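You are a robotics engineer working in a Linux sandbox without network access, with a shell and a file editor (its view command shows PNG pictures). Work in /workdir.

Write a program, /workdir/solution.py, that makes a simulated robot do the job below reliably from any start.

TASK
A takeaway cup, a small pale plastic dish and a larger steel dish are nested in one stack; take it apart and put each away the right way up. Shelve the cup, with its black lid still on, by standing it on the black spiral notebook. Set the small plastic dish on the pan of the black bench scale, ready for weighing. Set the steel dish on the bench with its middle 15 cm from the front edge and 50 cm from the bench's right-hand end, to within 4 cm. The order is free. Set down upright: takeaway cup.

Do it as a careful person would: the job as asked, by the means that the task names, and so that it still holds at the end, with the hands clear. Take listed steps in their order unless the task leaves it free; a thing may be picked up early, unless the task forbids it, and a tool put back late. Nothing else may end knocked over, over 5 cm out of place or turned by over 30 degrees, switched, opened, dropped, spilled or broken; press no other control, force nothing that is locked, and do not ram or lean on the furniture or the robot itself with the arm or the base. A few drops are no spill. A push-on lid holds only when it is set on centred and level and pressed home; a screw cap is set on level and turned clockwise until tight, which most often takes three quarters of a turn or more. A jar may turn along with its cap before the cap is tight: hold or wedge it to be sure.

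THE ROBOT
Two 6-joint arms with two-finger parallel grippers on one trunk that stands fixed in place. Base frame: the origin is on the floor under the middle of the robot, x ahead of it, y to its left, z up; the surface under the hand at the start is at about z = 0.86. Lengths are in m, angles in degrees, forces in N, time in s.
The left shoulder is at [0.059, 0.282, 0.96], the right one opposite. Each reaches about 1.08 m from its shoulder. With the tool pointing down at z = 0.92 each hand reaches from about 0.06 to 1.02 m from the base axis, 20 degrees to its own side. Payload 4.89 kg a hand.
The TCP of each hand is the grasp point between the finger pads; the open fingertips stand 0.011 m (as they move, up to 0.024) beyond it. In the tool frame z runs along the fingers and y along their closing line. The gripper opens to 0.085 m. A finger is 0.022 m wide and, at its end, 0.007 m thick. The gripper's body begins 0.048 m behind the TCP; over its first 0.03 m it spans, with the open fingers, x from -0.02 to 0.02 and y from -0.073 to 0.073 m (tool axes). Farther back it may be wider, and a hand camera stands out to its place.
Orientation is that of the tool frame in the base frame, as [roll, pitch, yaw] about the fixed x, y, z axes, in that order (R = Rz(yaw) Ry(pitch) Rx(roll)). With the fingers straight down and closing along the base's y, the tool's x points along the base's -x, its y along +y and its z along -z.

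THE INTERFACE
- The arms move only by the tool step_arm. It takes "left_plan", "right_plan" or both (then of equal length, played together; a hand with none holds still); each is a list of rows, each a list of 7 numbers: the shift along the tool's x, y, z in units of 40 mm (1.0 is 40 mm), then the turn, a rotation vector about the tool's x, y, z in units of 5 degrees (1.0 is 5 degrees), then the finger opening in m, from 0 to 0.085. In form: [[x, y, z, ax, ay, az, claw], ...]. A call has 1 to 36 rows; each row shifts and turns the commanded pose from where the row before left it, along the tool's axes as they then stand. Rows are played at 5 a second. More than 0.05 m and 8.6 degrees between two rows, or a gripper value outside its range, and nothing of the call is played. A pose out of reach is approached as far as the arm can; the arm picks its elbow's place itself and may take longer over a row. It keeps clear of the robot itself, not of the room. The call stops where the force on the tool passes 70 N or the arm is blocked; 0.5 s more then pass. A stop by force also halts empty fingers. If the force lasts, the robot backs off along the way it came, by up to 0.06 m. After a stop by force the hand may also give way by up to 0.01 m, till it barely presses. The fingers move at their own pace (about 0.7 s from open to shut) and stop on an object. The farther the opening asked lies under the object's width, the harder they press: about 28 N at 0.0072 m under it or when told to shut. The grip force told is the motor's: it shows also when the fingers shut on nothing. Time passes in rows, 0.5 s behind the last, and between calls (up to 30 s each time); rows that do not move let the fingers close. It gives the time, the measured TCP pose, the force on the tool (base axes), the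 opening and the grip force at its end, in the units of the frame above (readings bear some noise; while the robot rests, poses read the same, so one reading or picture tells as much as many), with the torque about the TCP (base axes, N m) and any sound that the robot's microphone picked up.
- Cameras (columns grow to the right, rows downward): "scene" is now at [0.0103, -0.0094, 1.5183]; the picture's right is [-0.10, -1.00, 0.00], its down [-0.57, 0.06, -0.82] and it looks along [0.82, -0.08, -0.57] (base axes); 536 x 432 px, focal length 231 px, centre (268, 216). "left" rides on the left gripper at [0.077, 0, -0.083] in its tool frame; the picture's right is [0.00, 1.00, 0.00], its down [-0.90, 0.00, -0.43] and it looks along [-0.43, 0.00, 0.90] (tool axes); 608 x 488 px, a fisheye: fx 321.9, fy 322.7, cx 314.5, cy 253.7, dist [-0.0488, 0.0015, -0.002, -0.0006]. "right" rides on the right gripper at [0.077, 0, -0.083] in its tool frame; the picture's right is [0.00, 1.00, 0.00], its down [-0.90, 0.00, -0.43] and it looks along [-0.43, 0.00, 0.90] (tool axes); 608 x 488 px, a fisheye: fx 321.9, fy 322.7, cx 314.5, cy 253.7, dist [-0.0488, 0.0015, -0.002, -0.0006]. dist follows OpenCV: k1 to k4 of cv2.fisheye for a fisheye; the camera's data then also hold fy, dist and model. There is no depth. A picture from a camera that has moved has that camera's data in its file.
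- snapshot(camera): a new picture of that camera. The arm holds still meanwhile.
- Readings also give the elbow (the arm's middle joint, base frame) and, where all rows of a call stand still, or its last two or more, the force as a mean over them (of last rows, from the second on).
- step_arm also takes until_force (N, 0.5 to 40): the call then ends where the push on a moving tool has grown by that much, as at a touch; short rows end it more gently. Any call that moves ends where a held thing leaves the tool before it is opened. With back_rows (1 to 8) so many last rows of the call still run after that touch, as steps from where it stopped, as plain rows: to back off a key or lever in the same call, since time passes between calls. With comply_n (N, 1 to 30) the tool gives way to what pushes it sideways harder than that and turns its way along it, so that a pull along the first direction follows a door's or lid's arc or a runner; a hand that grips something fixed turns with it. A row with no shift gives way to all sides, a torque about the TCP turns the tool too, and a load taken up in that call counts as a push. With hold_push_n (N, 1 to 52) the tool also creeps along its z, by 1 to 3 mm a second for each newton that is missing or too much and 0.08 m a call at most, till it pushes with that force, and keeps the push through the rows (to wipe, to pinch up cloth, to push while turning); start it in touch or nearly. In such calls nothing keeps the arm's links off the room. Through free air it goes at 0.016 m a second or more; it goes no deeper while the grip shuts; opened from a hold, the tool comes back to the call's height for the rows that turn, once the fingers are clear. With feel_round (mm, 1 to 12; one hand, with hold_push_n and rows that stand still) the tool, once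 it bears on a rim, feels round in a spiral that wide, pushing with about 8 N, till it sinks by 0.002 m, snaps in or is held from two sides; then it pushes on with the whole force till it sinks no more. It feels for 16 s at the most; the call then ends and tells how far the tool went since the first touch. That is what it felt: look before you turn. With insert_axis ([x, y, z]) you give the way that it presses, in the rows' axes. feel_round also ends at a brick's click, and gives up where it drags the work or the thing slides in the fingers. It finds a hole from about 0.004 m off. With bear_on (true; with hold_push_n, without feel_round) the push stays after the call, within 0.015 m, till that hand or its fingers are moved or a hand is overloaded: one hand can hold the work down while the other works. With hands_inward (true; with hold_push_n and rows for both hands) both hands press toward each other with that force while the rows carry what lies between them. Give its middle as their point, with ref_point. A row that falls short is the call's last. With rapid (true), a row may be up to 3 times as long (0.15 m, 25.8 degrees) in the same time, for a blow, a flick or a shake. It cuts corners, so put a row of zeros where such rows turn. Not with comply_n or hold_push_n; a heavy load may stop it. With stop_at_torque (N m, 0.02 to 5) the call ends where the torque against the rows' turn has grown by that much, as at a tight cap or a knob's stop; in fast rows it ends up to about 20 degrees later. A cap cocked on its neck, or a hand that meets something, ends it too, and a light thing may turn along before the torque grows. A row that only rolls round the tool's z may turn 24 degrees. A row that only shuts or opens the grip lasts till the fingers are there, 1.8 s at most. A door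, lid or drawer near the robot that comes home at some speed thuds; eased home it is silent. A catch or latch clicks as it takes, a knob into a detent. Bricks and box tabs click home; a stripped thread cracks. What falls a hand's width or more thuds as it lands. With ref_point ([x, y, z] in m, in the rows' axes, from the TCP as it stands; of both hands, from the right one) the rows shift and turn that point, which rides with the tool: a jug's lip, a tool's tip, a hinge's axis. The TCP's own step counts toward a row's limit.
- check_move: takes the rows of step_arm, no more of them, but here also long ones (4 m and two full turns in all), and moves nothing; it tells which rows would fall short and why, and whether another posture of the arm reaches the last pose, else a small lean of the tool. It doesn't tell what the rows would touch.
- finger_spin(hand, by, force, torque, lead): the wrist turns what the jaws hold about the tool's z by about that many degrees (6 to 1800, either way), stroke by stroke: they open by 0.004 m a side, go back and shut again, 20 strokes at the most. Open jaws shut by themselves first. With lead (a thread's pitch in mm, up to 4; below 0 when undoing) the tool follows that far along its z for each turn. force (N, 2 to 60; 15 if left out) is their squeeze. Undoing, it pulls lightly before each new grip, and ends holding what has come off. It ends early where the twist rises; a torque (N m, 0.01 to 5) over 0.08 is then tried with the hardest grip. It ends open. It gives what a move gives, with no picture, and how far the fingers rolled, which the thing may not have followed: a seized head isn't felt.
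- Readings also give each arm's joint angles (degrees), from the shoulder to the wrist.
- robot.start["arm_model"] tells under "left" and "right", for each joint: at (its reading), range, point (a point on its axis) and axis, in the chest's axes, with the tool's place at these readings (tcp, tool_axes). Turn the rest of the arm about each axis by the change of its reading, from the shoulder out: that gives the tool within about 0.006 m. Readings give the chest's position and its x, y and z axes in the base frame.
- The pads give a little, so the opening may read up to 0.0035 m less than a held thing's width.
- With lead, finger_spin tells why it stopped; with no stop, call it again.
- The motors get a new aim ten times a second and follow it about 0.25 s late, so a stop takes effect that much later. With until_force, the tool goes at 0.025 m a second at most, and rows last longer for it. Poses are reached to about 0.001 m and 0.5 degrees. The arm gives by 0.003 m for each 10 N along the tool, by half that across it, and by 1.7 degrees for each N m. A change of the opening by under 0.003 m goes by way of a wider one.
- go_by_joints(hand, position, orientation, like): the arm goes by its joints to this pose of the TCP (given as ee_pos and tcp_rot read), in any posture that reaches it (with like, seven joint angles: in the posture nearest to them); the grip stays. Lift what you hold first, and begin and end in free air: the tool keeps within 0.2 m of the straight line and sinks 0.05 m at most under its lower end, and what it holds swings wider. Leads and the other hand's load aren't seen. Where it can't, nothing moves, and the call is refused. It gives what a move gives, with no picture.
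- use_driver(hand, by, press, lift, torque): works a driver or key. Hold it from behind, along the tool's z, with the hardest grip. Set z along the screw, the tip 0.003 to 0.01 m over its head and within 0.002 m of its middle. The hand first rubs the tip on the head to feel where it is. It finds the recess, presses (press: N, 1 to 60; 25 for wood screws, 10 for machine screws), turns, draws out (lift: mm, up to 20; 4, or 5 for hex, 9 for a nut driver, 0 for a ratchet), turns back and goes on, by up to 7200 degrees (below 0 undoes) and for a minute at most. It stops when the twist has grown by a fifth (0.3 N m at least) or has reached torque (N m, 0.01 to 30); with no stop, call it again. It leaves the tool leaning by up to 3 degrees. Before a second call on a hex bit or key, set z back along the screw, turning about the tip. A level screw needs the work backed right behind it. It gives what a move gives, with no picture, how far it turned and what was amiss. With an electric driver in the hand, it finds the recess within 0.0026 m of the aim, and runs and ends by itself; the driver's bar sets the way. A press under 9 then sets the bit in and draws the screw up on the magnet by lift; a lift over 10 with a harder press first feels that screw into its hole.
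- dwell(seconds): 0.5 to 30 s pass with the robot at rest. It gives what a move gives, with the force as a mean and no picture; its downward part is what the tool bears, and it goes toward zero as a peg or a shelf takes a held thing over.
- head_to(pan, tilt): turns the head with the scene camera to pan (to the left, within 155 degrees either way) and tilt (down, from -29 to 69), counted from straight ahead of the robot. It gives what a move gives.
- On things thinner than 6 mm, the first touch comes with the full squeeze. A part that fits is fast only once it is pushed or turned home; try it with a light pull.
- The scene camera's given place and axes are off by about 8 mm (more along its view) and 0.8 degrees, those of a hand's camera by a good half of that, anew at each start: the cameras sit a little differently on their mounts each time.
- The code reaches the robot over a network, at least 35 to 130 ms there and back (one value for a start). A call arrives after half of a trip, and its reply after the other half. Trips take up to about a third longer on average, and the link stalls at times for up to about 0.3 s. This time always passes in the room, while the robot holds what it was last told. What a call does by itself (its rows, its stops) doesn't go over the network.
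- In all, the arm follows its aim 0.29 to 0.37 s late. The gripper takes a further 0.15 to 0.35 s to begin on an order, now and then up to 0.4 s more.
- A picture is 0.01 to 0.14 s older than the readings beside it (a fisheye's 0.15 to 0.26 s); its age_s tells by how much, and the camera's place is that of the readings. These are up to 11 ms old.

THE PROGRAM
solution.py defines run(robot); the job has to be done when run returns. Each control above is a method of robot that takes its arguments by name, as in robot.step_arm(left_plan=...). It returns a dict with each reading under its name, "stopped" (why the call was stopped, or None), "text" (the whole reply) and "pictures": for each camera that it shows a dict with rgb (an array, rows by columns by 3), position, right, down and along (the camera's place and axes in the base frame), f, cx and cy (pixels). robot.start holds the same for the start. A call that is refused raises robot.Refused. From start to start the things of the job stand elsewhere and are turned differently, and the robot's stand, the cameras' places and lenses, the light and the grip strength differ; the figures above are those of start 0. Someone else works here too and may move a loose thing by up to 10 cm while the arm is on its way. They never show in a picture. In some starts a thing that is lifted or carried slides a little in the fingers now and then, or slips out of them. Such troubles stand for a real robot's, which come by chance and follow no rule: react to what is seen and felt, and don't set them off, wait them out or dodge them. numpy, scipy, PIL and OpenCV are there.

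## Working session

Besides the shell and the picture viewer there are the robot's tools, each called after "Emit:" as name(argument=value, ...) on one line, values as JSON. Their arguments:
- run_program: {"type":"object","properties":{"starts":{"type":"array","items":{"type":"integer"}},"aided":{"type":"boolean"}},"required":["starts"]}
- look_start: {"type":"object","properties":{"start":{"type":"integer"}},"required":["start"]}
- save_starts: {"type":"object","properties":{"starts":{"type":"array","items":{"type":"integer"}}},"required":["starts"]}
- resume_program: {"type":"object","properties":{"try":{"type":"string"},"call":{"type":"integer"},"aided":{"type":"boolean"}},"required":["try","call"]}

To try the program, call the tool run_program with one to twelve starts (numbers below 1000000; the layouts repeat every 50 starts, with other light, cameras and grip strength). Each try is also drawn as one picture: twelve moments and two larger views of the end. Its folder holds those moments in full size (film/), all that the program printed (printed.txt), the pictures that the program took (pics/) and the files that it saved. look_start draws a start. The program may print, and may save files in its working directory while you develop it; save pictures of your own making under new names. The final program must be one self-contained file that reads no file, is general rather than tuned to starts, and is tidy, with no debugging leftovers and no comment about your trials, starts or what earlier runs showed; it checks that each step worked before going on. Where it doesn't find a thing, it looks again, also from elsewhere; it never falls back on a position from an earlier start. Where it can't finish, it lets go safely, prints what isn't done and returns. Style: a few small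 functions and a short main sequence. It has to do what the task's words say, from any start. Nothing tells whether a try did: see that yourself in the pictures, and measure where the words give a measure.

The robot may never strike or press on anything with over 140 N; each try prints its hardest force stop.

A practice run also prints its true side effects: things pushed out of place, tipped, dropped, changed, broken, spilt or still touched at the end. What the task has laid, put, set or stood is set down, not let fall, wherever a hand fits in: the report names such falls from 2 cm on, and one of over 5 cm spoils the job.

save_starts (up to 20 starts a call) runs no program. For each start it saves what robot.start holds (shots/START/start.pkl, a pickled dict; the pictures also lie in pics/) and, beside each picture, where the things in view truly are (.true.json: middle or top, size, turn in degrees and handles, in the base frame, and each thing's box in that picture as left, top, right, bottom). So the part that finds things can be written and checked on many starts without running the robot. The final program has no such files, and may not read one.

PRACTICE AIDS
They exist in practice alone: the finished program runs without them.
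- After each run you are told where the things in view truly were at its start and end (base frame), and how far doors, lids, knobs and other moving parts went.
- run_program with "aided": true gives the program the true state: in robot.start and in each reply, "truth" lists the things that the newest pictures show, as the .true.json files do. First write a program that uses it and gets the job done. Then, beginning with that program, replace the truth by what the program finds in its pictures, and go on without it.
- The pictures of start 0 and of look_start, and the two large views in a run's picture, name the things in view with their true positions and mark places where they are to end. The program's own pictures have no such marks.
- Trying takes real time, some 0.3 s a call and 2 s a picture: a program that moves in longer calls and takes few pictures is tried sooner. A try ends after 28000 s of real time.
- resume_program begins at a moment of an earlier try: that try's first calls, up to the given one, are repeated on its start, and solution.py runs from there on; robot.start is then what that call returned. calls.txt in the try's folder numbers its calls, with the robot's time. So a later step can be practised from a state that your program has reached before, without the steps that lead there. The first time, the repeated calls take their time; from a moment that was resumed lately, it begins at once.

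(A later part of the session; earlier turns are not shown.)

Emit:
run_program(starts=[4,7,8,9,10,12,14,16,19,20,30,32], aided=true)

```text
start 4: the program ran to its end; ended at 126 s after 81 calls; force stops 0; side effects: none; picture: runs/006_start4/film.png
truly, at the start (base frame, m): takeaway cup middle [0.45, -0.12, 0.915], turned -90.0 degrees; notebook middle [0.869, -0.152, 1.392], turned -72.0 degrees; mint dish middle [0.45, -0.12, 0.885], turned -90.0 degrees; scale pan top [0.805, 0.14, 0.889], turned -90.0 degrees; steel parts dish middle [0.45, -0.12, 0.881], turned -90.0 degrees; lab bench top top [0.45, 0.35, 0.86], turned -90.0 degrees; lid middle [0.452, -0.12, 0.955], turned -90.0 degrees; cell test button middle [0.63, 0.308, 0.891], slid to -0.0 (shut 0.0, open 0.002); cell tester middle [0.63, 0.33, 0.88], turned -90.0 degrees; rechargeable aa cell middle [0.615, 0.235, 0.867], turned -18.0 degrees; rechargeable aa cell middle [0.6, 0.2, 0.867], turned 8.0 degrees; sponge middle [0.61, -0.17, 0.876]; rechargeable aa cell middle [0.595, 0.145, 0.867], turned 40.0 degrees; rechargeable aa cell middle [0.65, 0.16, 0.867], turned -65.0 degrees; 680 ohm resistor strip middle [0.6, 0.43, 0.861], turned -73.0 degrees; bottom second small parts cabinet drawer middle [0.885, 0.249, 1.415], slid to 0.0 (shut 0.0, open 0.125)
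truly, at the end (base frame, m): takeaway cup middle [0.871, -0.152, 1.436], turned -172.0 degrees; notebook middle [0.869, -0.152, 1.392], turned -72.0 degrees; mint dish middle [0.804, 0.143, 0.9], turned -92.0 degrees; scale pan top [0.805, 0.14, 0.889], turned -90.0 degrees; steel parts dish middle [0.45, 0.078, 0.881], turned -90.0 degrees; lab bench top top [0.45, 0.35, 0.86], turned -90.0 degrees; cross screwdriver middle [0.6, 0.0, 0.875], turned -85.0 degrees; rechargeable aa cell middle [0.595, 0.145, 0.867], turned 40.0 degrees; rechargeable aa cell middle [0.6, 0.2, 0.867], turned 8.0 degrees; rechargeable aa cell middle [0.65, 0.16, 0.867], turned -65.0 degrees; marker pen middle [0.665, 0.0, 0.869], turned -76.0 degrees; rechargeable aa cell middle [0.615, 0.235, 0.867], turned -18.0 degrees; scale tare button middle [0.727, 0.11, 0.888], slid to -0.0 (shut 0.0, open 0.002); scale power button middle [0.727, 0.17, 0.888], slid to -0.0 (shut 0.0, open 0.002); cell test button middle [0.63, 0.308, 0.891], slid to -0.0 (shut 0.0, open 0.002); sponge middle [0.61, -0.17, 0.876]
truly, parts that move: cell test button slides from 0 (shut) to 2 (open) mm: -0 at the start, -0 to -0 on the way, -0 at the end; bottom second small parts cabinet drawer slides from 0 (shut) to 125 (open) mm: 0 at the start, 0 to 0 on the way, 0 at the end; scale power button slides from 0 (shut) to 2 (open) mm: -0 at the start, -0 to -0 on the way, -0 at the end; scale tare button slides from 0 (shut) to 2 (open) mm: -0 at the start, -0 to -0 on the way, -0 at the end; tester spring contact slides from 0 (shut) to 5 (open) mm: -0 at the start, -0 to -0 on the way, -0 at the end; charger spring contact slides from 0 (shut) to 5 (open) mm: -0 at the start, -0 to -0 on the way, -0 at the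 end; third right small parts cabinet drawer slides from 0 (shut) to 125 (open) mm: 0 at the start, 0 to 0 on the way, 0 at the end; bottom right small parts cabinet drawer slides from 0 (shut) to 125 (open) mm: 0 at the start, 0 to 0 on the way, 0 at the end

start 7: the program ran to its end; ended at 126 s after 81 calls; force stops 0; side effects: none; picture: runs/006_start7/film.png
truly, at the start (base frame, m): takeaway cup middle [0.35, -0.07, 0.915], turned -90.0 degrees; notebook middle [0.721, -0.199, 1.392], turned -114.0 degrees; mint dish middle [0.35, -0.07, 0.885], turned -90.0 degrees; scale pan top [0.705, 0.19, 0.889], turned -90.0 degrees; steel parts dish middle [0.35, -0.07, 0.881], turned -90.0 degrees; lab bench top top [0.35, 0.4, 0.86], turned -90.0 degrees; 220 ohm resistor strip middle [0.78, 0.299, 1.399], turned -90.0 degrees; bottom second small parts cabinet drawer middle [0.785, 0.299, 1.415], slid to 0.0 (shut 0.0, open 0.125); 330 ohm resistor strip middle [0.79, 0.201, 1.399], turned -85.0 degrees; bottom third small parts cabinet drawer middle [0.785, 0.202, 1.415], slid to 0.0 (shut 0.0, open 0.125); cell test button middle [0.53, 0.358, 0.891], slid to -0.0 (shut 0.0, open 0.002); tester spring contact middle [0.505, 0.395, 0.894], slid to -0.0 (shut 0.0, open 0.005); flux remover bottle trigger middle [0.81, -0.199, 1.04], turned to -0.0 degrees (shut 0.0, open 20.0); rechargeable aa cell middle [0.515, 0.285, 0.867], turned -18.0 degrees; rechargeable aa cell middle [0.5, 0.25, 0.867], turned 8.0 degrees; scale power button middle [0.627, 0.22, 0.888], slid to -0.0 (shut 0.0, open 0.002)
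truly, at the end (base frame, m): takeaway cup middle [0.727, -0.198, 1.436], turned -174.0 degrees; notebook middle [0.721, -0.199, 1.392], turned -114.0 degrees; mint dish middle [0.703, 0.193, 0.9], turned -95.0 degrees; scale pan top [0.705, 0.19, 0.889], turned -90.0 degrees; steel parts dish middle [0.351, 0.129, 0.881], turned -89.0 degrees; lab bench top top [0.35, 0.4, 0.86], turned -90.0 degrees; rechargeable aa cell middle [0.495, 0.195, 0.867], turned 40.0 degrees; cross screwdriver middle [0.5, 0.05, 0.875], turned -85.0 degrees; rechargeable aa cell middle [0.5, 0.25, 0.867], turned 8.0 degrees; rechargeable aa cell middle [0.55, 0.21, 0.867], turned -65.0 degrees; marker pen middle [0.565, 0.05, 0.869], turned -76.0 degrees; rechargeable aa cell middle [0.515, 0.285, 0.867], turned -18.0 degrees; scale tare button middle [0.627, 0.16, 0.888], slid to -0.0 (shut 0.0, open 0.002); scale power button middle [0.627, 0.22, 0.888], slid to -0.0 (shut 0.0, open 0.002); cell test button middle [0.53, 0.358, 0.891], slid to -0.0 (shut 0.0, open 0.002); sponge middle [0.51, -0.12, 0.876]
truly, parts that move: bottom second small parts cabinet drawer slides from 0 (shut) to 125 (open) mm: 0 at the start, 0 to 0 on the way, 0 at the end; bottom third small parts cabinet drawer slides from 0 (shut) to 125 (open) mm: 0 at the start, 0 to 0 on the way, 0 at the end; cell test button slides from 0 (shut) to 2 (open) mm: -0 at the start, -0 to -0 on the way, -0 at the end; tester spring contact slides from 0 (shut) to 5 (open) mm: -0 at the start, -0 to -0 on the way, -0 at the end; flux remover bottle trigger turns from 0 (shut) to 20 (open) degrees: -0 at the start, -0 to -0 on the way, -0 at the end; scale power button slides from 0 (shut) to 2 (open) mm: -0 at the start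, -0 to -0 on the way, -0 at the end; scale tare button slides from 0 (shut) to 2 (open) mm: -0 at the start, -0 to -0 on the way, -0 at the end; charger spring contact slides from 0 (shut) to 5 (open) mm: -0 at the start, -0 to -0 on the way, -0 at the end

start 8: the program ran to its end; ended at 128 s after 81 calls; force stops 0; side effects: none; picture: runs/006_start8/film.png
truly, at the start (base frame, m): takeaway cup middle [0.35, -0.12, 0.915], turned -90.0 degrees; notebook middle [0.758, -0.32, 1.392], turned -76.0 degrees; mint dish middle [0.35, -0.12, 0.885], turned -90.0 degrees; scale pan top [0.705, 0.14, 0.889], turned -90.0 degrees; steel parts dish middle [0.35, -0.12, 0.881], turned -90.0 degrees; lab bench top top [0.35, 0.35, 0.86], turned -90.0 degrees; 100 ohm resistor strip middle [0.77, 0.345, 1.399], turned -95.0 degrees; 220 ohm resistor strip middle [0.78, 0.249, 1.399], turned -90.0 degrees; bottom second small parts cabinet drawer middle [0.785, 0.249, 1.415], slid to 0.0 (shut 0.0, open 0.125); bottom left small parts cabinet drawer middle [0.785, 0.346, 1.415], slid to 0.0 (shut 0.0, open 0.125); cell test button middle [0.53, 0.308, 0.891], slid to -0.0 (shut 0.0, open 0.002); tester spring contact middle [0.505, 0.345, 0.894], slid to -0.0 (shut 0.0, open 0.005); 330 ohm resistor strip middle [0.79, 0.151, 1.399], turned -85.0 degrees; flux remover bottle trigger middle [0.81, -0.249, 1.04], turned to -0.0 degrees (shut 0.0, open 20.0); bottom third small parts cabinet drawer middle [0.785, 0.152, 1.415], slid to 0.0 (shut 0.0, open 0.125); lid middle [0.352, -0.12, 0.955], turned -90.0 degrees
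truly, at the end (base frame, m): takeaway cup middle [0.761, -0.321, 1.436], turned 177.0 degrees; notebook middle [0.758, -0.32, 1.392], turned -76.0 degrees; mint dish middle [0.704, 0.142, 0.9], turned -94.0 degrees; scale pan top [0.705, 0.14, 0.889], turned -90.0 degrees; steel parts dish middle [0.35, 0.08, 0.881], turned -90.0 degrees; lab bench top top [0.35, 0.35, 0.86], turned -90.0 degrees; cross screwdriver middle [0.5, 0.0, 0.875], turned -85.0 degrees; rechargeable aa cell middle [0.495, 0.145, 0.867], turned 40.0 degrees; rechargeable aa cell middle [0.5, 0.2, 0.867], turned 8.0 degrees; rechargeable aa cell middle [0.55, 0.16, 0.867], turned -65.0 degrees; marker pen middle [0.565, 0.0, 0.869], turned -76.0 degrees; rechargeable aa cell middle [0.515, 0.235, 0.867], turned -18.0 degrees; scale tare button middle [0.627, 0.11, 0.888], slid to -0.0 (shut 0.0, open 0.002); scale power button middle [0.627, 0.17, 0.888], slid to -0.0 (shut 0.0, open 0.002); cell test button middle [0.53, 0.308, 0.891], slid to -0.0 (shut 0.0, open 0.002); sponge middle [0.51, -0.17, 0.876]
truly, parts that move: bottom second small parts cabinet drawer slides from 0 (shut) to 125 (open) mm: 0 at the start, 0 to 0 on the way, 0 at the end; bottom left small parts cabinet drawer slides from 0 (shut) to 125 (open) mm: 0 at the start, 0 to 0 on the way, 0 at the end; cell test button slides from 0 (shut) to 2 (open) mm: -0 at the start, -0 to -0 on the way, -0 at the end; tester spring contact slides from 0 (shut) to 5 (open) mm: -0 at the start, -0 to -0 on the way, -0 at the end; flux remover bottle trigger turns from 0 (shut) to 20 (open) degrees: -0 at the start, -0 to -0 on the way, -0 at the end; bottom third small parts cabinet drawer slides from 0 (shut) to 125 (open)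 mm: 0 at the start, 0 to 0 on the way, 0 at the end; scale power button slides from 0 (shut) to 2 (open) mm: -0 at the start, -0 to -0 on the way, -0 at the end; scale tare button slides from 0 (shut) to 2 (open) mm: -0 at the start, -0 to -0 on the way, -0 at the end

start 9: the program ran to its end; ended at 123 s after 81 calls; force stops 0; side effects: none; picture: runs/006_start9/film.png
truly, at the start (base frame, m): takeaway cup middle [0.4, -0.12, 0.915], turned -90.0 degrees; notebook middle [0.833, -0.154, 1.392], turned 158.0 degrees; mint dish middle [0.4, -0.12, 0.885], turned -90.0 degrees; scale pan top [0.755, 0.14, 0.889], turned -90.0 degrees; steel parts dish middle [0.4, -0.12, 0.881], turned -90.0 degrees; lab bench top top [0.4, 0.35, 0.86], turned -90.0 degrees; lid middle [0.402, -0.12, 0.955], turned -90.0 degrees; tester spring contact middle [0.555, 0.345, 0.894], slid to -0.0 (shut 0.0, open 0.005); cell test button middle [0.58, 0.308, 0.891], slid to -0.0 (shut 0.0, open 0.002); cell tester middle [0.58, 0.33, 0.88], turned -90.0 degrees; rechargeable aa cell middle [0.565, 0.235, 0.867], turned -18.0 degrees; bottom second small parts cabinet drawer middle [0.835, 0.249, 1.415], slid to 0.0 (shut 0.0, open 0.125); rechargeable aa cell middle [0.55, 0.2, 0.867], turned 8.0 degrees; sponge middle [0.56, -0.17, 0.876]; bottom left small parts cabinet drawer middle [0.835, 0.346, 1.415], slid to 0.0 (shut 0.0, open 0.125); rechargeable aa cell middle [0.545, 0.145, 0.867], turned 40.0 degrees
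truly, at the end (base frame, m): takeaway cup middle [0.834, -0.154, 1.436], turned -171.0 degrees; notebook middle [0.833, -0.154, 1.392], turned 158.0 degrees; mint dish middle [0.755, 0.141, 0.9], turned -93.0 degrees; scale pan top [0.755, 0.14, 0.889], turned -90.0 degrees; steel parts dish middle [0.4, 0.08, 0.881], turned -89.0 degrees; lab bench top top [0.4, 0.35, 0.86], turned -90.0 degrees; cross screwdriver middle [0.55, 0.0, 0.875], turned -85.0 degrees; rechargeable aa cell middle [0.545, 0.145, 0.867], turned 40.0 degrees; rechargeable aa cell middle [0.55, 0.2, 0.867], turned 8.0 degrees; rechargeable aa cell middle [0.6, 0.16, 0.867], turned -65.0 degrees; marker pen middle [0.615, 0.0, 0.869], turned -76.0 degrees; rechargeable aa cell middle [0.565, 0.235, 0.867], turned -18.0 degrees; scale tare button middle [0.677, 0.11, 0.888], slid to -0.0 (shut 0.0, open 0.002); scale power button middle [0.677, 0.17, 0.888], slid to -0.0 (shut 0.0, open 0.002); cell test button middle [0.58, 0.308, 0.891], slid to -0.0 (shut 0.0, open 0.002); sponge middle [0.56, -0.17, 0.876]
truly, parts that move: tester spring contact slides from 0 (shut) to 5 (open) mm: -0 at the start, -0 to -0 on the way, -0 at the end; cell test button slides from 0 (shut) to 2 (open) mm: -0 at the start, -0 to -0 on the way, -0 at the end; bottom second small parts cabinet drawer slides from 0 (shut) to 125 (open) mm: 0 at the start, 0 to 0 on the way, 0 at the end; bottom left small parts cabinet drawer slides from 0 (shut) to 125 (open) mm: 0 at the start, 0 to 0 on the way, 0 at the end; scale power button slides from 0 (shut) to 2 (open) mm: -0 at the start, -0 to -0 on the way, -0 at the end; scale tare button slides from 0 (shut) to 2 (open) mm: -0 at the start, -0 to -0 on the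 way, -0 at the end; charger spring contact slides from 0 (shut) to 5 (open) mm: -0 at the start, -0 to -0 on the way, -0 at the end; third right small parts cabinet drawer slides from 0 (shut) to 125 (open) mm: 0 at the start, 0 to 0 on the way, 0 at the end

start 10: the program ran to its end; ended at 121 s after 81 calls; force stops 0; side effects: none; picture: runs/006_start10/film.png
truly, at the start (base frame, m): takeaway cup middle [0.4, -0.07, 0.915], turned -90.0 degrees; notebook middle [0.749, -0.23, 1.392], turned 1.0 degrees; mint dish middle [0.4, -0.07, 0.885], turned -90.0 degrees; scale pan top [0.755, 0.19, 0.889], turned -90.0 degrees; steel parts dish middle [0.4, -0.07, 0.881], turned -90.0 degrees; lab bench top top [0.4, 0.4, 0.86], turned -90.0 degrees; cell test button middle [0.58, 0.358, 0.891], slid to -0.0 (shut 0.0, open 0.002); tester spring contact middle [0.555, 0.395, 0.894], slid to -0.0 (shut 0.0, open 0.005); 220 ohm resistor strip middle [0.83, 0.299, 1.399], turned -90.0 degrees; lid middle [0.402, -0.07, 0.955], turned -90.0 degrees; rechargeable aa cell middle [0.55, 0.25, 0.867], turned 8.0 degrees; rechargeable aa cell middle [0.565, 0.285, 0.867], turned -18.0 degrees; bottom second small parts cabinet drawer middle [0.835, 0.299, 1.415], slid to 0.0 (shut 0.0, open 0.125); cell tester middle [0.58, 0.38, 0.88], turned -90.0 degrees; rechargeable aa cell middle [0.545, 0.195, 0.867], turned 40.0 degrees; 330 ohm resistor strip middle [0.84, 0.201, 1.399], turned -85.0 degrees
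truly, at the end (base frame, m): takeaway cup middle [0.751, -0.229, 1.436], turned -174.0 degrees; notebook middle [0.749, -0.23, 1.392], turned 1.0 degrees; mint dish middle [0.755, 0.192, 0.9], turned -88.0 degrees; scale pan top [0.755, 0.19, 0.889], turned -90.0 degrees; steel parts dish middle [0.4, 0.129, 0.881], turned -89.0 degrees; lab bench top top [0.4, 0.4, 0.86], turned -90.0 degrees; cross screwdriver middle [0.55, 0.05, 0.875], turned -85.0 degrees; rechargeable aa cell middle [0.545, 0.195, 0.867], turned 40.0 degrees; rechargeable aa cell middle [0.55, 0.25, 0.867], turned 8.0 degrees; rechargeable aa cell middle [0.6, 0.21, 0.867], turned -65.0 degrees; marker pen middle [0.615, 0.05, 0.869], turned -76.0 degrees; rechargeable aa cell middle [0.565, 0.285, 0.867], turned -18.0 degrees; scale tare button middle [0.677, 0.16, 0.888], slid to -0.0 (shut 0.0, open 0.002); scale power button middle [0.677, 0.22, 0.888], slid to -0.0 (shut 0.0, open 0.002); cell test button middle [0.58, 0.358, 0.891], slid to -0.0 (shut 0.0, open 0.002); sponge middle [0.56, -0.12, 0.876]
truly, parts that move: cell test button slides from 0 (shut) to 2 (open) mm: -0 at the start, -0 to -0 on the way, -0 at the end; tester spring contact slides from 0 (shut) to 5 (open) mm: -0 at the start, -0 to -0 on the way, -0 at the end; bottom second small parts cabinet drawer slides from 0 (shut) to 125 (open) mm: 0 at the start, 0 to 0 on the way, 0 at the end; scale tare button slides from 0 (shut) to 2 (open) mm: -0 at the start, -0 to -0 on the way, -0 at the end; scale power button slides from 0 (shut) to 2 (open) mm: -0 at the start, -0 to -0 on the way, -0 at the end; charger spring contact slides from 0 (shut) to 5 (open) mm: -0 at the start, -0 to -0 on the way, -0 at the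 end

start 12: the program ran to its end; ended at 126 s after 81 calls; force stops 0; side effects: none; picture: runs/006_start12/film.png
truly, at the start (base frame, m): takeaway cup middle [0.45, -0.07, 0.915], turned -90.0 degrees; notebook middle [0.833, -0.098, 1.392], turned 82.0 degrees; mint dish middle [0.45, -0.07, 0.885], turned -90.0 degrees; scale pan top [0.805, 0.19, 0.889], turned -90.0 degrees; steel parts dish middle [0.45, -0.07, 0.881], turned -90.0 degrees; lab bench top top [0.45, 0.4, 0.86], turned -90.0 degrees; lid middle [0.452, -0.07, 0.955], turned -90.0 degrees; tester spring contact middle [0.605, 0.395, 0.894], slid to -0.0 (shut 0.0, open 0.005); cell test button middle [0.63, 0.358, 0.891], slid to -0.0 (shut 0.0, open 0.002); rechargeable aa cell middle [0.6, 0.25, 0.867], turned 8.0 degrees; rechargeable aa cell middle [0.615, 0.285, 0.867], turned -18.0 degrees; rechargeable aa cell middle [0.595, 0.195, 0.867], turned 40.0 degrees; cell tester middle [0.63, 0.38, 0.88], turned -90.0 degrees; rechargeable aa cell middle [0.65, 0.21, 0.867], turned -65.0 degrees; sponge middle [0.61, -0.12, 0.876]; scale power button middle [0.727, 0.22, 0.888], slid to -0.0 (shut 0.0, open 0.002)
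truly, at the end (base frame, m): takeaway cup middle [0.835, -0.097, 1.436], turned -167.0 degrees; notebook middle [0.833, -0.098, 1.392], turned 82.0 degrees; mint dish middle [0.805, 0.191, 0.9], turned -89.0 degrees; scale pan top [0.805, 0.19, 0.889], turned -90.0 degrees; steel parts dish middle [0.45, 0.129, 0.881], turned -89.0 degrees; lab bench top top [0.45, 0.4, 0.86], turned -90.0 degrees; cross screwdriver middle [0.6, 0.05, 0.875], turned -85.0 degrees; rechargeable aa cell middle [0.595, 0.195, 0.867], turned 40.0 degrees; rechargeable aa cell middle [0.6, 0.25, 0.867], turned 8.0 degrees; rechargeable aa cell middle [0.65, 0.21, 0.867], turned -65.0 degrees; marker pen middle [0.665, 0.05, 0.869], turned -76.0 degrees; rechargeable aa cell middle [0.615, 0.285, 0.867], turned -18.0 degrees; scale tare button middle [0.727, 0.16, 0.888], slid to -0.0 (shut 0.0, open 0.002); scale power button middle [0.727, 0.22, 0.888], slid to -0.0 (shut 0.0, open 0.002); cell test button middle [0.63, 0.358, 0.891], slid to -0.0 (shut 0.0, open 0.002); sponge middle [0.61, -0.12, 0.876]
truly, parts that move: tester spring contact slides from 0 (shut) to 5 (open) mm: -0 at the start, -0 to -0 on the way, -0 at the end; cell test button slides from 0 (shut) to 2 (open) mm: -0 at the start, -0 to -0 on the way, -0 at the end; scale power button slides from 0 (shut) to 2 (open) mm: -0 at the start, -0 to -0 on the way, -0 at the end; scale tare button slides from 0 (shut) to 2 (open) mm: -0 at the start, -0 to -0 on the way, -0 at the end; charger spring contact slides from 0 (shut) to 5 (open) mm: -0 at the start, -0 to -0 on the way, -0 at the end; third right small parts cabinet drawer slides from 0 (shut) to 125 (open) mm: 0 at the start, 0 to 0 on the way, 0 at the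 end; bottom right small parts cabinet drawer slides from 0 (shut) to 125 (open) mm: 0 at the start, 0 to 0 on the way, 0 at the end; second right small parts cabinet drawer slides from 0 (shut) to 125 (open) mm: 0 at the start, 0 to 0 on the way, 0 at the end

start 14: the program ran to its end; ended at 127 s after 81 calls; force stops 0; side effects: none; picture: runs/006_start14/film.png
truly, at the start (base frame, m): takeaway cup middle [0.4, -0.07, 0.915], turned -90.0 degrees; notebook middle [0.831, -0.138, 1.392], turned 147.0 degrees; mint dish middle [0.4, -0.07, 0.885], turned -90.0 degrees; scale pan top [0.755, 0.19, 0.889], turned -90.0 degrees; steel parts dish middle [0.4, -0.07, 0.881], turned -90.0 degrees; lab bench top top [0.4, 0.4, 0.86], turned -90.0 degrees; cell test button middle [0.58, 0.358, 0.891], slid to -0.0 (shut 0.0, open 0.002); tester spring contact middle [0.555, 0.395, 0.894], slid to -0.0 (shut 0.0, open 0.005); 220 ohm resistor strip middle [0.83, 0.299, 1.399], turned -90.0 degrees; lid middle [0.402, -0.07, 0.955], turned -90.0 degrees; rechargeable aa cell middle [0.55, 0.25, 0.867], turned 8.0 degrees; rechargeable aa cell middle [0.565, 0.285, 0.867], turned -18.0 degrees; bottom second small parts cabinet drawer middle [0.835, 0.299, 1.415], slid to 0.0 (shut 0.0, open 0.125); cell tester middle [0.58, 0.38, 0.88], turned -90.0 degrees; rechargeable aa cell middle [0.545, 0.195, 0.867], turned 40.0 degrees; 330 ohm resistor strip middle [0.84, 0.201, 1.399], turned -85.0 degrees
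truly, at the end (base frame, m): takeaway cup middle [0.833, -0.137, 1.436], turned -171.0 degrees; notebook middle [0.831, -0.138, 1.392], turned 147.0 degrees; mint dish middle [0.755, 0.191, 0.9], turned -86.0 degrees; scale pan top [0.755, 0.19, 0.889], turned -90.0 degrees; steel parts dish middle [0.401, 0.129, 0.881], turned -89.0 degrees; lab bench top top [0.4, 0.4, 0.86], turned -90.0 degrees; cross screwdriver middle [0.55, 0.05, 0.875], turned -85.0 degrees; rechargeable aa cell middle [0.545, 0.195, 0.867], turned 40.0 degrees; rechargeable aa cell middle [0.55, 0.25, 0.867], turned 8.0 degrees; rechargeable aa cell middle [0.6, 0.21, 0.867], turned -65.0 degrees; marker pen middle [0.615, 0.05, 0.869], turned -76.0 degrees; rechargeable aa cell middle [0.565, 0.285, 0.867], turned -18.0 degrees; scale tare button middle [0.677, 0.16, 0.888], slid to -0.0 (shut 0.0, open 0.002); scale power button middle [0.677, 0.22, 0.888], slid to -0.0 (shut 0.0, open 0.002); cell test button middle [0.58, 0.358, 0.891], slid to -0.0 (shut 0.0, open 0.002); sponge middle [0.56, -0.12, 0.876]
truly, parts that move: cell test button slides from 0 (shut) to 2 (open) mm: -0 at the start, -0 to -0 on the way, -0 at the end; tester spring contact slides from 0 (shut) to 5 (open) mm: -0 at the start, -0 to -0 on the way, -0 at the end; bottom second small parts cabinet drawer slides from 0 (shut) to 125 (open) mm: 0 at the start, 0 to 0 on the way, 0 at the end; scale tare button slides from 0 (shut) to 2 (open) mm: -0 at the start, -0 to -0 on the way, -0 at the end; scale power button slides from 0 (shut) to 2 (open) mm: -0 at the start, -0 to -0 on the way, -0 at the end; charger spring contact slides from 0 (shut) to 5 (open) mm: -0 at the start, -0 to -0 on the way, -0 at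 the end; third right small parts cabinet drawer slides from 0 (shut) to 125 (open) mm: 0 at the start, 0 to 0 on the way, 0 at the end; bottom right small parts cabinet drawer slides from 0 (shut) to 125 (open) mm: 0 at the start, 0 to 0 on the way, 0 at the end

start 16: the program ran to its end; ended at 124 s after 81 calls; force stops 0; side effects: none; picture: runs/006_start16/film.png
truly, at the start (base frame, m): takeaway cup middle [0.35, -0.12, 0.915], turned -90.0 degrees; notebook middle [0.741, -0.325, 1.392], turned 175.0 degrees; mint dish middle [0.35, -0.12, 0.885], turned -90.0 degrees; scale pan top [0.705, 0.14, 0.889], turned -90.0 degrees; steel parts dish middle [0.35, -0.12, 0.881], turned -90.0 degrees; lab bench top top [0.35, 0.35, 0.86], turned -90.0 degrees; 100 ohm resistor strip middle [0.77, 0.345, 1.399], turned -95.0 degrees; 220 ohm resistor strip middle [0.78, 0.249, 1.399], turned -90.0 degrees; bottom second small parts cabinet drawer middle [0.785, 0.249, 1.415], slid to 0.0 (shut 0.0, open 0.125); bottom left small parts cabinet drawer middle [0.785, 0.346, 1.415], slid to 0.0 (shut 0.0, open 0.125); cell test button middle [0.53, 0.308, 0.891], slid to -0.0 (shut 0.0, open 0.002); tester spring contact middle [0.505, 0.345, 0.894], slid to -0.0 (shut 0.0, open 0.005); 330 ohm resistor strip middle [0.79, 0.151, 1.399], turned -85.0 degrees; flux remover bottle trigger middle [0.81, -0.249, 1.04], turned to -0.0 degrees (shut 0.0, open 20.0); bottom third small parts cabinet drawer middle [0.785, 0.152, 1.415], slid to 0.0 (shut 0.0, open 0.125); lid middle [0.352, -0.12, 0.955], turned -90.0 degrees
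truly, at the end (base frame, m): takeaway cup middle [0.743, -0.323, 1.436], turned 177.0 degrees; notebook middle [0.741, -0.325, 1.392], turned 175.0 degrees; mint dish middle [0.705, 0.141, 0.9], turned -92.0 degrees; scale pan top [0.705, 0.14, 0.889], turned -90.0 degrees; steel parts dish middle [0.349, 0.08, 0.881], turned -90.0 degrees; lab bench top top [0.35, 0.35, 0.86], turned -90.0 degrees; cross screwdriver middle [0.5, 0.0, 0.875], turned -85.0 degrees; rechargeable aa cell middle [0.495, 0.145, 0.867], turned 40.0 degrees; rechargeable aa cell middle [0.5, 0.2, 0.867], turned 8.0 degrees; rechargeable aa cell middle [0.55, 0.16, 0.867], turned -65.0 degrees; marker pen middle [0.565, 0.0, 0.869], turned -76.0 degrees; rechargeable aa cell middle [0.515, 0.235, 0.867], turned -18.0 degrees; scale tare button middle [0.627, 0.11, 0.888], slid to -0.0 (shut 0.0, open 0.002); scale power button middle [0.627, 0.17, 0.888], slid to -0.0 (shut 0.0, open 0.002); cell test button middle [0.53, 0.308, 0.891], slid to -0.0 (shut 0.0, open 0.002); sponge middle [0.51, -0.17, 0.876]
truly, parts that move: bottom second small parts cabinet drawer slides from 0 (shut) to 125 (open) mm: 0 at the start, 0 to 0 on the way, 0 at the end; bottom left small parts cabinet drawer slides from 0 (shut) to 125 (open) mm: 0 at the start, 0 to 0 on the way, 0 at the end; cell test button slides from 0 (shut) to 2 (open) mm: -0 at the start, -0 to -0 on the way, -0 at the end; tester spring contact slides from 0 (shut) to 5 (open) mm: -0 at the start, -0 to -0 on the way, -0 at the end; flux remover bottle trigger turns from 0 (shut) to 20 (open) degrees: -0 at the start, -0 to -0 on the way, -0 at the end; bottom third small parts cabinet drawer slides from 0 (shut) to 125 (open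) mm: 0 at the start, 0 to 0 on the way, 0 at the end; scale power button slides from 0 (shut) to 2 (open) mm: -0 at the start, -0 to -0 on the way, -0 at the end; scale tare button slides from 0 (shut) to 2 (open) mm: -0 at the start, -0 to -0 on the way, -0 at the end

start 19: the program ran to its end; ended at 125 s after 81 calls; force stops 0; side effects: none; picture: runs/006_start19/film.png
truly, at the start (base frame, m): takeaway cup middle [0.35, -0.12, 0.915], turned -90.0 degrees; notebook middle [0.814, -0.216, 1.392], turned 90.0 degrees; mint dish middle [0.35, -0.12, 0.885], turned -90.0 degrees; scale pan top [0.705, 0.14, 0.889], turned -90.0 degrees; steel parts dish middle [0.35, -0.12, 0.881], turned -90.0 degrees; lab bench top top [0.35, 0.35, 0.86], turned -90.0 degrees; 100 ohm resistor strip middle [0.77, 0.345, 1.399], turned -95.0 degrees; 220 ohm resistor strip middle [0.78, 0.249, 1.399], turned -90.0 degrees; bottom second small parts cabinet drawer middle [0.785, 0.249, 1.415], slid to 0.0 (shut 0.0, open 0.125); bottom left small parts cabinet drawer middle [0.785, 0.346, 1.415], slid to 0.0 (shut 0.0, open 0.125); cell test button middle [0.53, 0.308, 0.891], slid to -0.0 (shut 0.0, open 0.002); tester spring contact middle [0.505, 0.345, 0.894], slid to -0.0 (shut 0.0, open 0.005); 330 ohm resistor strip middle [0.79, 0.151, 1.399], turned -85.0 degrees; flux remover bottle trigger middle [0.81, -0.249, 1.04], turned to -0.0 degrees (shut 0.0, open 20.0); bottom third small parts cabinet drawer middle [0.785, 0.152, 1.415], slid to 0.0 (shut 0.0, open 0.125); lid middle [0.352, -0.12, 0.955], turned -90.0 degrees
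truly, at the end (base frame, m): takeaway cup middle [0.817, -0.216, 1.436], turned -175.0 degrees; notebook middle [0.814, -0.216, 1.392], turned 90.0 degrees; mint dish middle [0.705, 0.141, 0.9], turned -85.0 degrees; scale pan top [0.705, 0.14, 0.889], turned -90.0 degrees; steel parts dish middle [0.349, 0.034, 0.881], turned -89.0 degrees; lab bench top top [0.35, 0.35, 0.86], turned -90.0 degrees; cross screwdriver middle [0.5, 0.0, 0.875], turned -85.0 degrees; rechargeable aa cell middle [0.495, 0.145, 0.867], turned 40.0 degrees; rechargeable aa cell middle [0.5, 0.2, 0.867], turned 8.0 degrees; rechargeable aa cell middle [0.55, 0.16, 0.867], turned -65.0 degrees; marker pen middle [0.565, 0.0, 0.869], turned -76.0 degrees; rechargeable aa cell middle [0.515, 0.235, 0.867], turned -18.0 degrees; scale tare button middle [0.627, 0.11, 0.888], slid to -0.0 (shut 0.0, open 0.002); scale power button middle [0.627, 0.17, 0.888], slid to -0.0 (shut 0.0, open 0.002); cell test button middle [0.53, 0.308, 0.891], slid to -0.0 (shut 0.0, open 0.002); sponge middle [0.51, -0.17, 0.876]
truly, parts that move: bottom second small parts cabinet drawer slides from 0 (shut) to 125 (open) mm: 0 at the start, 0 to 0 on the way, 0 at the end; bottom left small parts cabinet drawer slides from 0 (shut) to 125 (open) mm: 0 at the start, 0 to 0 on the way, 0 at the end; cell test button slides from 0 (shut) to 2 (open) mm: -0 at the start, -0 to -0 on the way, -0 at the end; tester spring contact slides from 0 (shut) to 5 (open) mm: -0 at the start, -0 to -0 on the way, -0 at the end; flux remover bottle trigger turns from 0 (shut) to 20 (open) degrees: -0 at the start, -0 to -0 on the way, -0 at the end; bottom third small parts cabinet drawer slides from 0 (shut) to 125 (open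) mm: 0 at the start, 0 to 0 on the way, 0 at the end; scale power button slides from 0 (shut) to 2 (open) mm: -0 at the start, -0 to -0 on the way, -0 at the end; scale tare button slides from 0 (shut) to 2 (open) mm: -0 at the start, -0 to -0 on the way, -0 at the end

start 20: the program ran to its end; ended at 128 s after 81 calls; force stops 0; side effects: none; picture: runs/006_start20/film.png
truly, at the start (base frame, m): takeaway cup middle [0.35, -0.12, 0.915], turned -90.0 degrees; notebook middle [0.75, -0.35, 1.392], turned -100.0 degrees; mint dish middle [0.35, -0.12, 0.885], turned -90.0 degrees; scale pan top [0.705, 0.14, 0.889], turned -90.0 degrees; steel parts dish middle [0.35, -0.12, 0.881], turned -90.0 degrees; lab bench top top [0.35, 0.35, 0.86], turned -90.0 degrees; 100 ohm resistor strip middle [0.77, 0.345, 1.399], turned -95.0 degrees; 220 ohm resistor strip middle [0.78, 0.249, 1.399], turned -90.0 degrees; bottom second small parts cabinet drawer middle [0.785, 0.249, 1.415], slid to 0.0 (shut 0.0, open 0.125); bottom left small parts cabinet drawer middle [0.785, 0.346, 1.415], slid to 0.0 (shut 0.0, open 0.125); cell test button middle [0.53, 0.308, 0.891], slid to -0.0 (shut 0.0, open 0.002); tester spring contact middle [0.505, 0.345, 0.894], slid to -0.0 (shut 0.0, open 0.005); 330 ohm resistor strip middle [0.79, 0.151, 1.399], turned -85.0 degrees; flux remover bottle trigger middle [0.81, -0.249, 1.04], turned to -0.0 degrees (shut 0.0, open 20.0); bottom third small parts cabinet drawer middle [0.785, 0.152, 1.415], slid to 0.0 (shut 0.0, open 0.125); lid middle [0.352, -0.12, 0.955], turned -90.0 degrees
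truly, at the end (base frame, m): takeaway cup middle [0.752, -0.349, 1.436], turned 176.0 degrees; notebook middle [0.75, -0.35, 1.392], turned -100.0 degrees; mint dish middle [0.705, 0.141, 0.9], turned -89.0 degrees; scale pan top [0.705, 0.14, 0.889], turned -90.0 degrees; steel parts dish middle [0.35, 0.079, 0.881], turned -90.0 degrees; lab bench top top [0.35, 0.35, 0.86], turned -90.0 degrees; cross screwdriver middle [0.5, 0.0, 0.875], turned -85.0 degrees; rechargeable aa cell middle [0.495, 0.145, 0.867], turned 40.0 degrees; rechargeable aa cell middle [0.5, 0.2, 0.867], turned 8.0 degrees; rechargeable aa cell middle [0.55, 0.16, 0.867], turned -65.0 degrees; marker pen middle [0.565, 0.0, 0.869], turned -76.0 degrees; rechargeable aa cell middle [0.515, 0.235, 0.867], turned -18.0 degrees; scale tare button middle [0.627, 0.11, 0.888], slid to -0.0 (shut 0.0, open 0.002); scale power button middle [0.627, 0.17, 0.888], slid to -0.0 (shut 0.0, open 0.002); cell test button middle [0.53, 0.308, 0.891], slid to -0.0 (shut 0.0, open 0.002); sponge middle [0.51, -0.17, 0.876]
truly, parts that move: bottom second small parts cabinet drawer slides from 0 (shut) to 125 (open) mm: 0 at the start, 0 to 0 on the way, 0 at the end; bottom left small parts cabinet drawer slides from 0 (shut) to 125 (open) mm: 0 at the start, 0 to 0 on the way, 0 at the end; cell test button slides from 0 (shut) to 2 (open) mm: -0 at the start, -0 to -0 on the way, -0 at the end; tester spring contact slides from 0 (shut) to 5 (open) mm: -0 at the start, -0 to -0 on the way, -0 at the end; flux remover bottle trigger turns from 0 (shut) to 20 (open) degrees: -0 at the start, -0 to -0 on the way, -0 at the end; bottom third small parts cabinet drawer slides from 0 (shut) to 125 (open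) mm: 0 at the start, 0 to 0 on the way, 0 at the end; scale power button slides from 0 (shut) to 2 (open) mm: -0 at the start, -0 to -0 on the way, -0 at the end; scale tare button slides from 0 (shut) to 2 (open) mm: -0 at the start, -0 to -0 on the way, -0 at the end

start 30: the program ran to its end; ended at 132 s after 81 calls; force stops 0; side effects: none; picture: runs/006_start30/film.png
truly, at the start (base frame, m): takeaway cup middle [0.4, -0.07, 0.915], turned -90.0 degrees; notebook middle [0.823, -0.087, 1.392], turned 55.0 degrees; mint dish middle [0.4, -0.07, 0.885], turned -90.0 degrees; scale pan top [0.755, 0.19, 0.889], turned -90.0 degrees; steel parts dish middle [0.4, -0.07, 0.881], turned -90.0 degrees; lab bench top top [0.4, 0.4, 0.86], turned -90.0 degrees; cell test button middle [0.58, 0.358, 0.891], slid to -0.0 (shut 0.0, open 0.002); tester spring contact middle [0.555, 0.395, 0.894], slid to -0.0 (shut 0.0, open 0.005); 220 ohm resistor strip middle [0.83, 0.299, 1.399], turned -90.0 degrees; lid middle [0.402, -0.07, 0.955], turned -90.0 degrees; rechargeable aa cell middle [0.55, 0.25, 0.867], turned 8.0 degrees; rechargeable aa cell middle [0.565, 0.285, 0.867], turned -18.0 degrees; bottom second small parts cabinet drawer middle [0.835, 0.299, 1.415], slid to 0.0 (shut 0.0, open 0.125); cell tester middle [0.58, 0.38, 0.88], turned -90.0 degrees; rechargeable aa cell middle [0.545, 0.195, 0.867], turned 40.0 degrees; 330 ohm resistor strip middle [0.84, 0.201, 1.399], turned -85.0 degrees
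truly, at the end (base frame, m): takeaway cup middle [0.824, -0.086, 1.436], turned -166.0 degrees; notebook middle [0.823, -0.087, 1.392], turned 55.0 degrees; mint dish middle [0.399, 0.126, 0.885], turned -91.0 degrees; scale pan top [0.755, 0.19, 0.889], turned -90.0 degrees; steel parts dish middle [0.401, 0.129, 0.881], turned -89.0 degrees; lab bench top top [0.4, 0.4, 0.86], turned -90.0 degrees; cross screwdriver middle [0.55, 0.05, 0.875], turned -85.0 degrees; rechargeable aa cell middle [0.545, 0.195, 0.867], turned 40.0 degrees; rechargeable aa cell middle [0.55, 0.25, 0.867], turned 8.0 degrees; rechargeable aa cell middle [0.6, 0.21, 0.867], turned -65.0 degrees; marker pen middle [0.615, 0.05, 0.869], turned -76.0 degrees; rechargeable aa cell middle [0.565, 0.285, 0.867], turned -18.0 degrees; scale tare button middle [0.677, 0.16, 0.888], slid to -0.0 (shut 0.0, open 0.002); scale power button middle [0.677, 0.22, 0.888], slid to -0.0 (shut 0.0, open 0.002); cell test button middle [0.58, 0.358, 0.891], slid to -0.0 (shut 0.0, open 0.002); sponge middle [0.56, -0.12, 0.876]
truly, parts that move: cell test button slides from 0 (shut) to 2 (open) mm: -0 at the start, -0 to -0 on the way, -0 at the end; tester spring contact slides from 0 (shut) to 5 (open) mm: -0 at the start, -0 to -0 on the way, -0 at the end; bottom second small parts cabinet drawer slides from 0 (shut) to 125 (open) mm: 0 at the start, 0 to 0 on the way, 0 at the end; scale tare button slides from 0 (shut) to 2 (open) mm: -0 at the start, -0 to -0 on the way, -0 at the end; scale power button slides from 0 (shut) to 2 (open) mm: -0 at the start, -0 to -0 on the way, -0 at the end; charger spring contact slides from 0 (shut) to 5 (open) mm: -0 at the start, -0 to -0 on the way, -0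 at the end; third right small parts cabinet drawer slides from 0 (shut) to 125 (open) mm: 0 at the start, 0 to 0 on the way, 0 at the end; bottom right small parts cabinet drawer slides from 0 (shut) to 125 (open) mm: 0 at the start, 0 to 0 on the way, 0 at the end

start 32: the program ran to its end; ended at 124 s after 81 calls; force stops 0; side effects: none; picture: runs/006_start32/film.png
truly, at the start (base frame, m): takeaway cup middle [0.45, 0.03, 0.915], turned -90.0 degrees; notebook middle [0.811, -0.103, 1.392], turned 129.0 degrees; mint dish middle [0.45, 0.03, 0.885], turned -90.0 degrees; scale pan top [0.805, 0.29, 0.889], turned -90.0 degrees; steel parts dish middle [0.45, 0.03, 0.881], turned -90.0 degrees; lab bench top top [0.45, 0.5, 0.86], turned -90.0 degrees; rechargeable aa cell middle [0.595, 0.295, 0.867], turned 40.0 degrees; lid middle [0.452, 0.03, 0.955], turned -90.0 degrees; rechargeable aa cell middle [0.6, 0.35, 0.867], turned 8.0 degrees; cross screwdriver middle [0.6, 0.15, 0.875], turned -85.0 degrees; rechargeable aa cell middle [0.65, 0.31, 0.867], turned -65.0 degrees; rechargeable aa cell middle [0.615, 0.385, 0.867], turned -18.0 degrees; cell test button middle [0.63, 0.458, 0.891], slid to -0.0 (shut 0.0, open 0.002); scale tare button middle [0.727, 0.26, 0.888], slid to -0.0 (shut 0.0, open 0.002); scale power button middle [0.727, 0.32, 0.888], slid to -0.0 (shut 0.0, open 0.002); tester spring contact middle [0.605, 0.495, 0.894], slid to -0.0 (shut 0.0, open 0.005)
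truly, at the end (base frame, m): takeaway cup middle [0.813, -0.102, 1.436], turned -167.0 degrees; notebook middle [0.811, -0.103, 1.392], turned 129.0 degrees; mint dish middle [0.804, 0.292, 0.9], turned -91.0 degrees; scale pan top [0.805, 0.29, 0.889], turned -90.0 degrees; steel parts dish middle [0.451, 0.229, 0.881], turned -89.0 degrees; lab bench top top [0.45, 0.5, 0.86], turned -90.0 degrees; cross screwdriver middle [0.6, 0.15, 0.875], turned -85.0 degrees; rechargeable aa cell middle [0.595, 0.295, 0.867], turned 40.0 degrees; rechargeable aa cell middle [0.6, 0.35, 0.867], turned 8.0 degrees; rechargeable aa cell middle [0.65, 0.31, 0.867], turned -65.0 degrees; marker pen middle [0.665, 0.15, 0.869], turned -76.0 degrees; rechargeable aa cell middle [0.615, 0.385, 0.867], turned -18.0 degrees; scale tare button middle [0.727, 0.26, 0.888], slid to -0.0 (shut 0.0, open 0.002); scale power button middle [0.727, 0.32, 0.888], slid to -0.0 (shut 0.0, open 0.002); cell test button middle [0.63, 0.458, 0.891], slid to -0.0 (shut 0.0, open 0.002); sponge middle [0.61, -0.02, 0.876]
truly, parts that move: cell test button slides from 0 (shut) to 2 (open) mm: -0 at the start, -0 to -0 on the way, -0 at the end; scale tare button slides from 0 (shut) to 2 (open) mm: -0 at the start, -0 to -0 on the way, -0 at the end; scale power button slides from 0 (shut) to 2 (open) mm: -0 at the start, -0 to -0 on the way, -0 at the end; tester spring contact slides from 0 (shut) to 5 (open) mm: -0 at the start, -0 to -0 on the way, -0 at the end; charger spring contact slides from 0 (shut) to 5 (open) mm: -0 at the start, -0 to -0 on the way, -0 at the end; third right small parts cabinet drawer slides from 0 (shut) to 125 (open) mm: 0 at the start, 0 to 0 on the way, 0 at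 the end; bottom right small parts cabinet drawer slides from 0 (shut) to 125 (open) mm: 0 at the start, 0 to 0 on the way, 0 at the end
```

```bash
cd /workdir; f(){ sed -e 's/ q \[[^]]*\]//' -e 's/None \[\]//' -e 's/^move->\[[^]]*\]//' -e 's/ T \[[^]]*\]//' -e 's/; the commanded.*//' | cut -c1-260; }; sed -n '/SNAP s3/,/SNAP s4/p' runs/006_start19/log.txt | f; echo; sed -n '/SNAP m1/,/SNAP m3/p' runs/006_start30/log.txt | f; echo;  sed -n '/SNAP side2/,/SNAP nb4/p' runs/006_start7/log.txt | f | grep -v SNAP | cut -c1-110; grep stopped runs/006*/log.txt | grep -v 'changed by as much' | sed -e 's/log.txt.*stopped/ /' | cut -c1-200
```

```text
SNAP s3
 left t 115.5 [0.3498, 0.1514, 0.923] [-160.1, 0.2, -180.0] F [0.1, 0.1, 0.7] w 0.0002 28.6 stopped in row 9 (left hand): the held thing left the tool
      * steel parts dish [0.349, 0.034, 0.881] -89.0 0 [0.86, 0.902]
SNAP s4

SNAP m1
 left t 82.9 [0.3988, -0.0238, 0.9095] [-179.8, -0.1, 179.9] F [0.8, 0.1, -0.7] w 0.0177 0.0 stopped in row 7 (left hand): the force on the tool changed by as much as was asked
      * mint dish [0.4, -0.069, 0.885] -89.0 0 [0.874, 0.896]
      * steel parts dish [0.4, -0.069, 0.881] -89.0 0 [0.86, 0.902]
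grip left t 84.9 [0.3986, -0.0236, 0.9102] [-179.8, -0.1, 179.9] F [-0.3, 0.2, 0.3] w 0.0054 24.9 
      * mint dish [0.399, -0.071, 0.885] -92.0 0 [0.874, 0.896]
 left t 87.1 [0.3983, -0.0231, 0.9551] [-179.8, -0.1, 179.9] F [-0.2, 0.3, 0.1] w 0.0 21.1 stopped in row 7 (left hand): the held thing left the tool
      * mint dish [0.399, -0.07, 0.885] -91.0 0 [0.874, 0.896]
SNAP m3

grip right t 44.1 [0.35, -0.0703, 0.9199] [-179.8, -65.1, 109.9] F [-1.0, 0.7, 0.5] w 0.0645 36.7 
      * takeaway cup [0.349, -0.069, 0.915] -90.0 0 [0.878, 0.952]
 right t 46.0 [0.3503, -0.0699, 0.9583] [-179.8, -65.1, 109.9] F [-0.2, -0.2, 0.4] w 0.064 35.1 
      * takeaway cup [0.35, -0.068, 0.954] -90.0 1 [0.917, 0.992]
 right t 47.8 [0.3497, -0.0695, 1.0168] [-179.8, -65.1, 109.9] F [0.2, 1.2, -0.7] w 0.064 35.4 
      * takeaway cup [0.349, -0.067, 1.013] -90.0 1 [0.975, 1.05]
 right t 51.9 [0.5186, -0.3076, 1.4989] [179.3, -65.0, 29.1] F [-0.8, 0.7, 0.2] w 0.0628 31.9 
      * takeaway cup [0.522, -0.305, 1.497] -172.0 1 [1.459, 1.534]
      * takeaway cup [0.522, -0.306, 1.497] -172.0 1 [1.459, 1.534]
 right t 54.0 [0.5999, -0.2646, 1.4647] [-179.6, -65.2, 28.1] F [-0.3, -0.3, -0.9] w 0.0628 31.7 
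      * takeaway cup [0.603, -0.263, 1.463] -172.0 1 [1.426, 1.5]
 right t 56.2 [0.7226, -0.1991, 1.4573] [179.7, -65.0, 28.8] F [0.1, 0.0, 0.3] w 0.0601 35.9 
      * takeaway cup [0.729, -0.196, 1.462] -174.0 2 [1.424, 1.501]
 right t 57.6 [0.7214, -0.1992, 1.4476] [179.7, -65.0, 28.8] F [0.0, -0.3, -0.2] w 0.0601 36.1 
      * takeaway cup [0.728, -0.196, 1.453] -174.0 2 [1.414, 1.491]
 right t 60.6 [0.7214, -0.2002, 1.4315] [179.7, -65.1, 28.8] F [0.3, -0.3, 1.5] w 0.0601 36.0 stopped in row 1
      * takeaway cup [0.728, -0.197, 1.437] -174.0 2 [1.398, 1.475]
grip right t 62.9 [0.7214, -0.2002, 1.4315] [179.7, -65.1, 28.7] F [-0.2, 0.3, -0.6] w 0.0853 0.1 
      * takeaway cup [0.727, -0.198, 1.436] -174.0 0 [1.399, 1.472]
 right t 65.2 [0.6581, -0.2336, 1.4656] [179.7, -65.1, 28.7] F [-0.6, 0.2, -0.3] w 0.0853 0.0 
runs/006_start19/  in row 9 (left hand): the held thing left the tool; the commanded pose is now the measured one []
runs/006_start30/  in row 7 (left hand): the held thing left the tool; the commanded pose is now the measured one []
```

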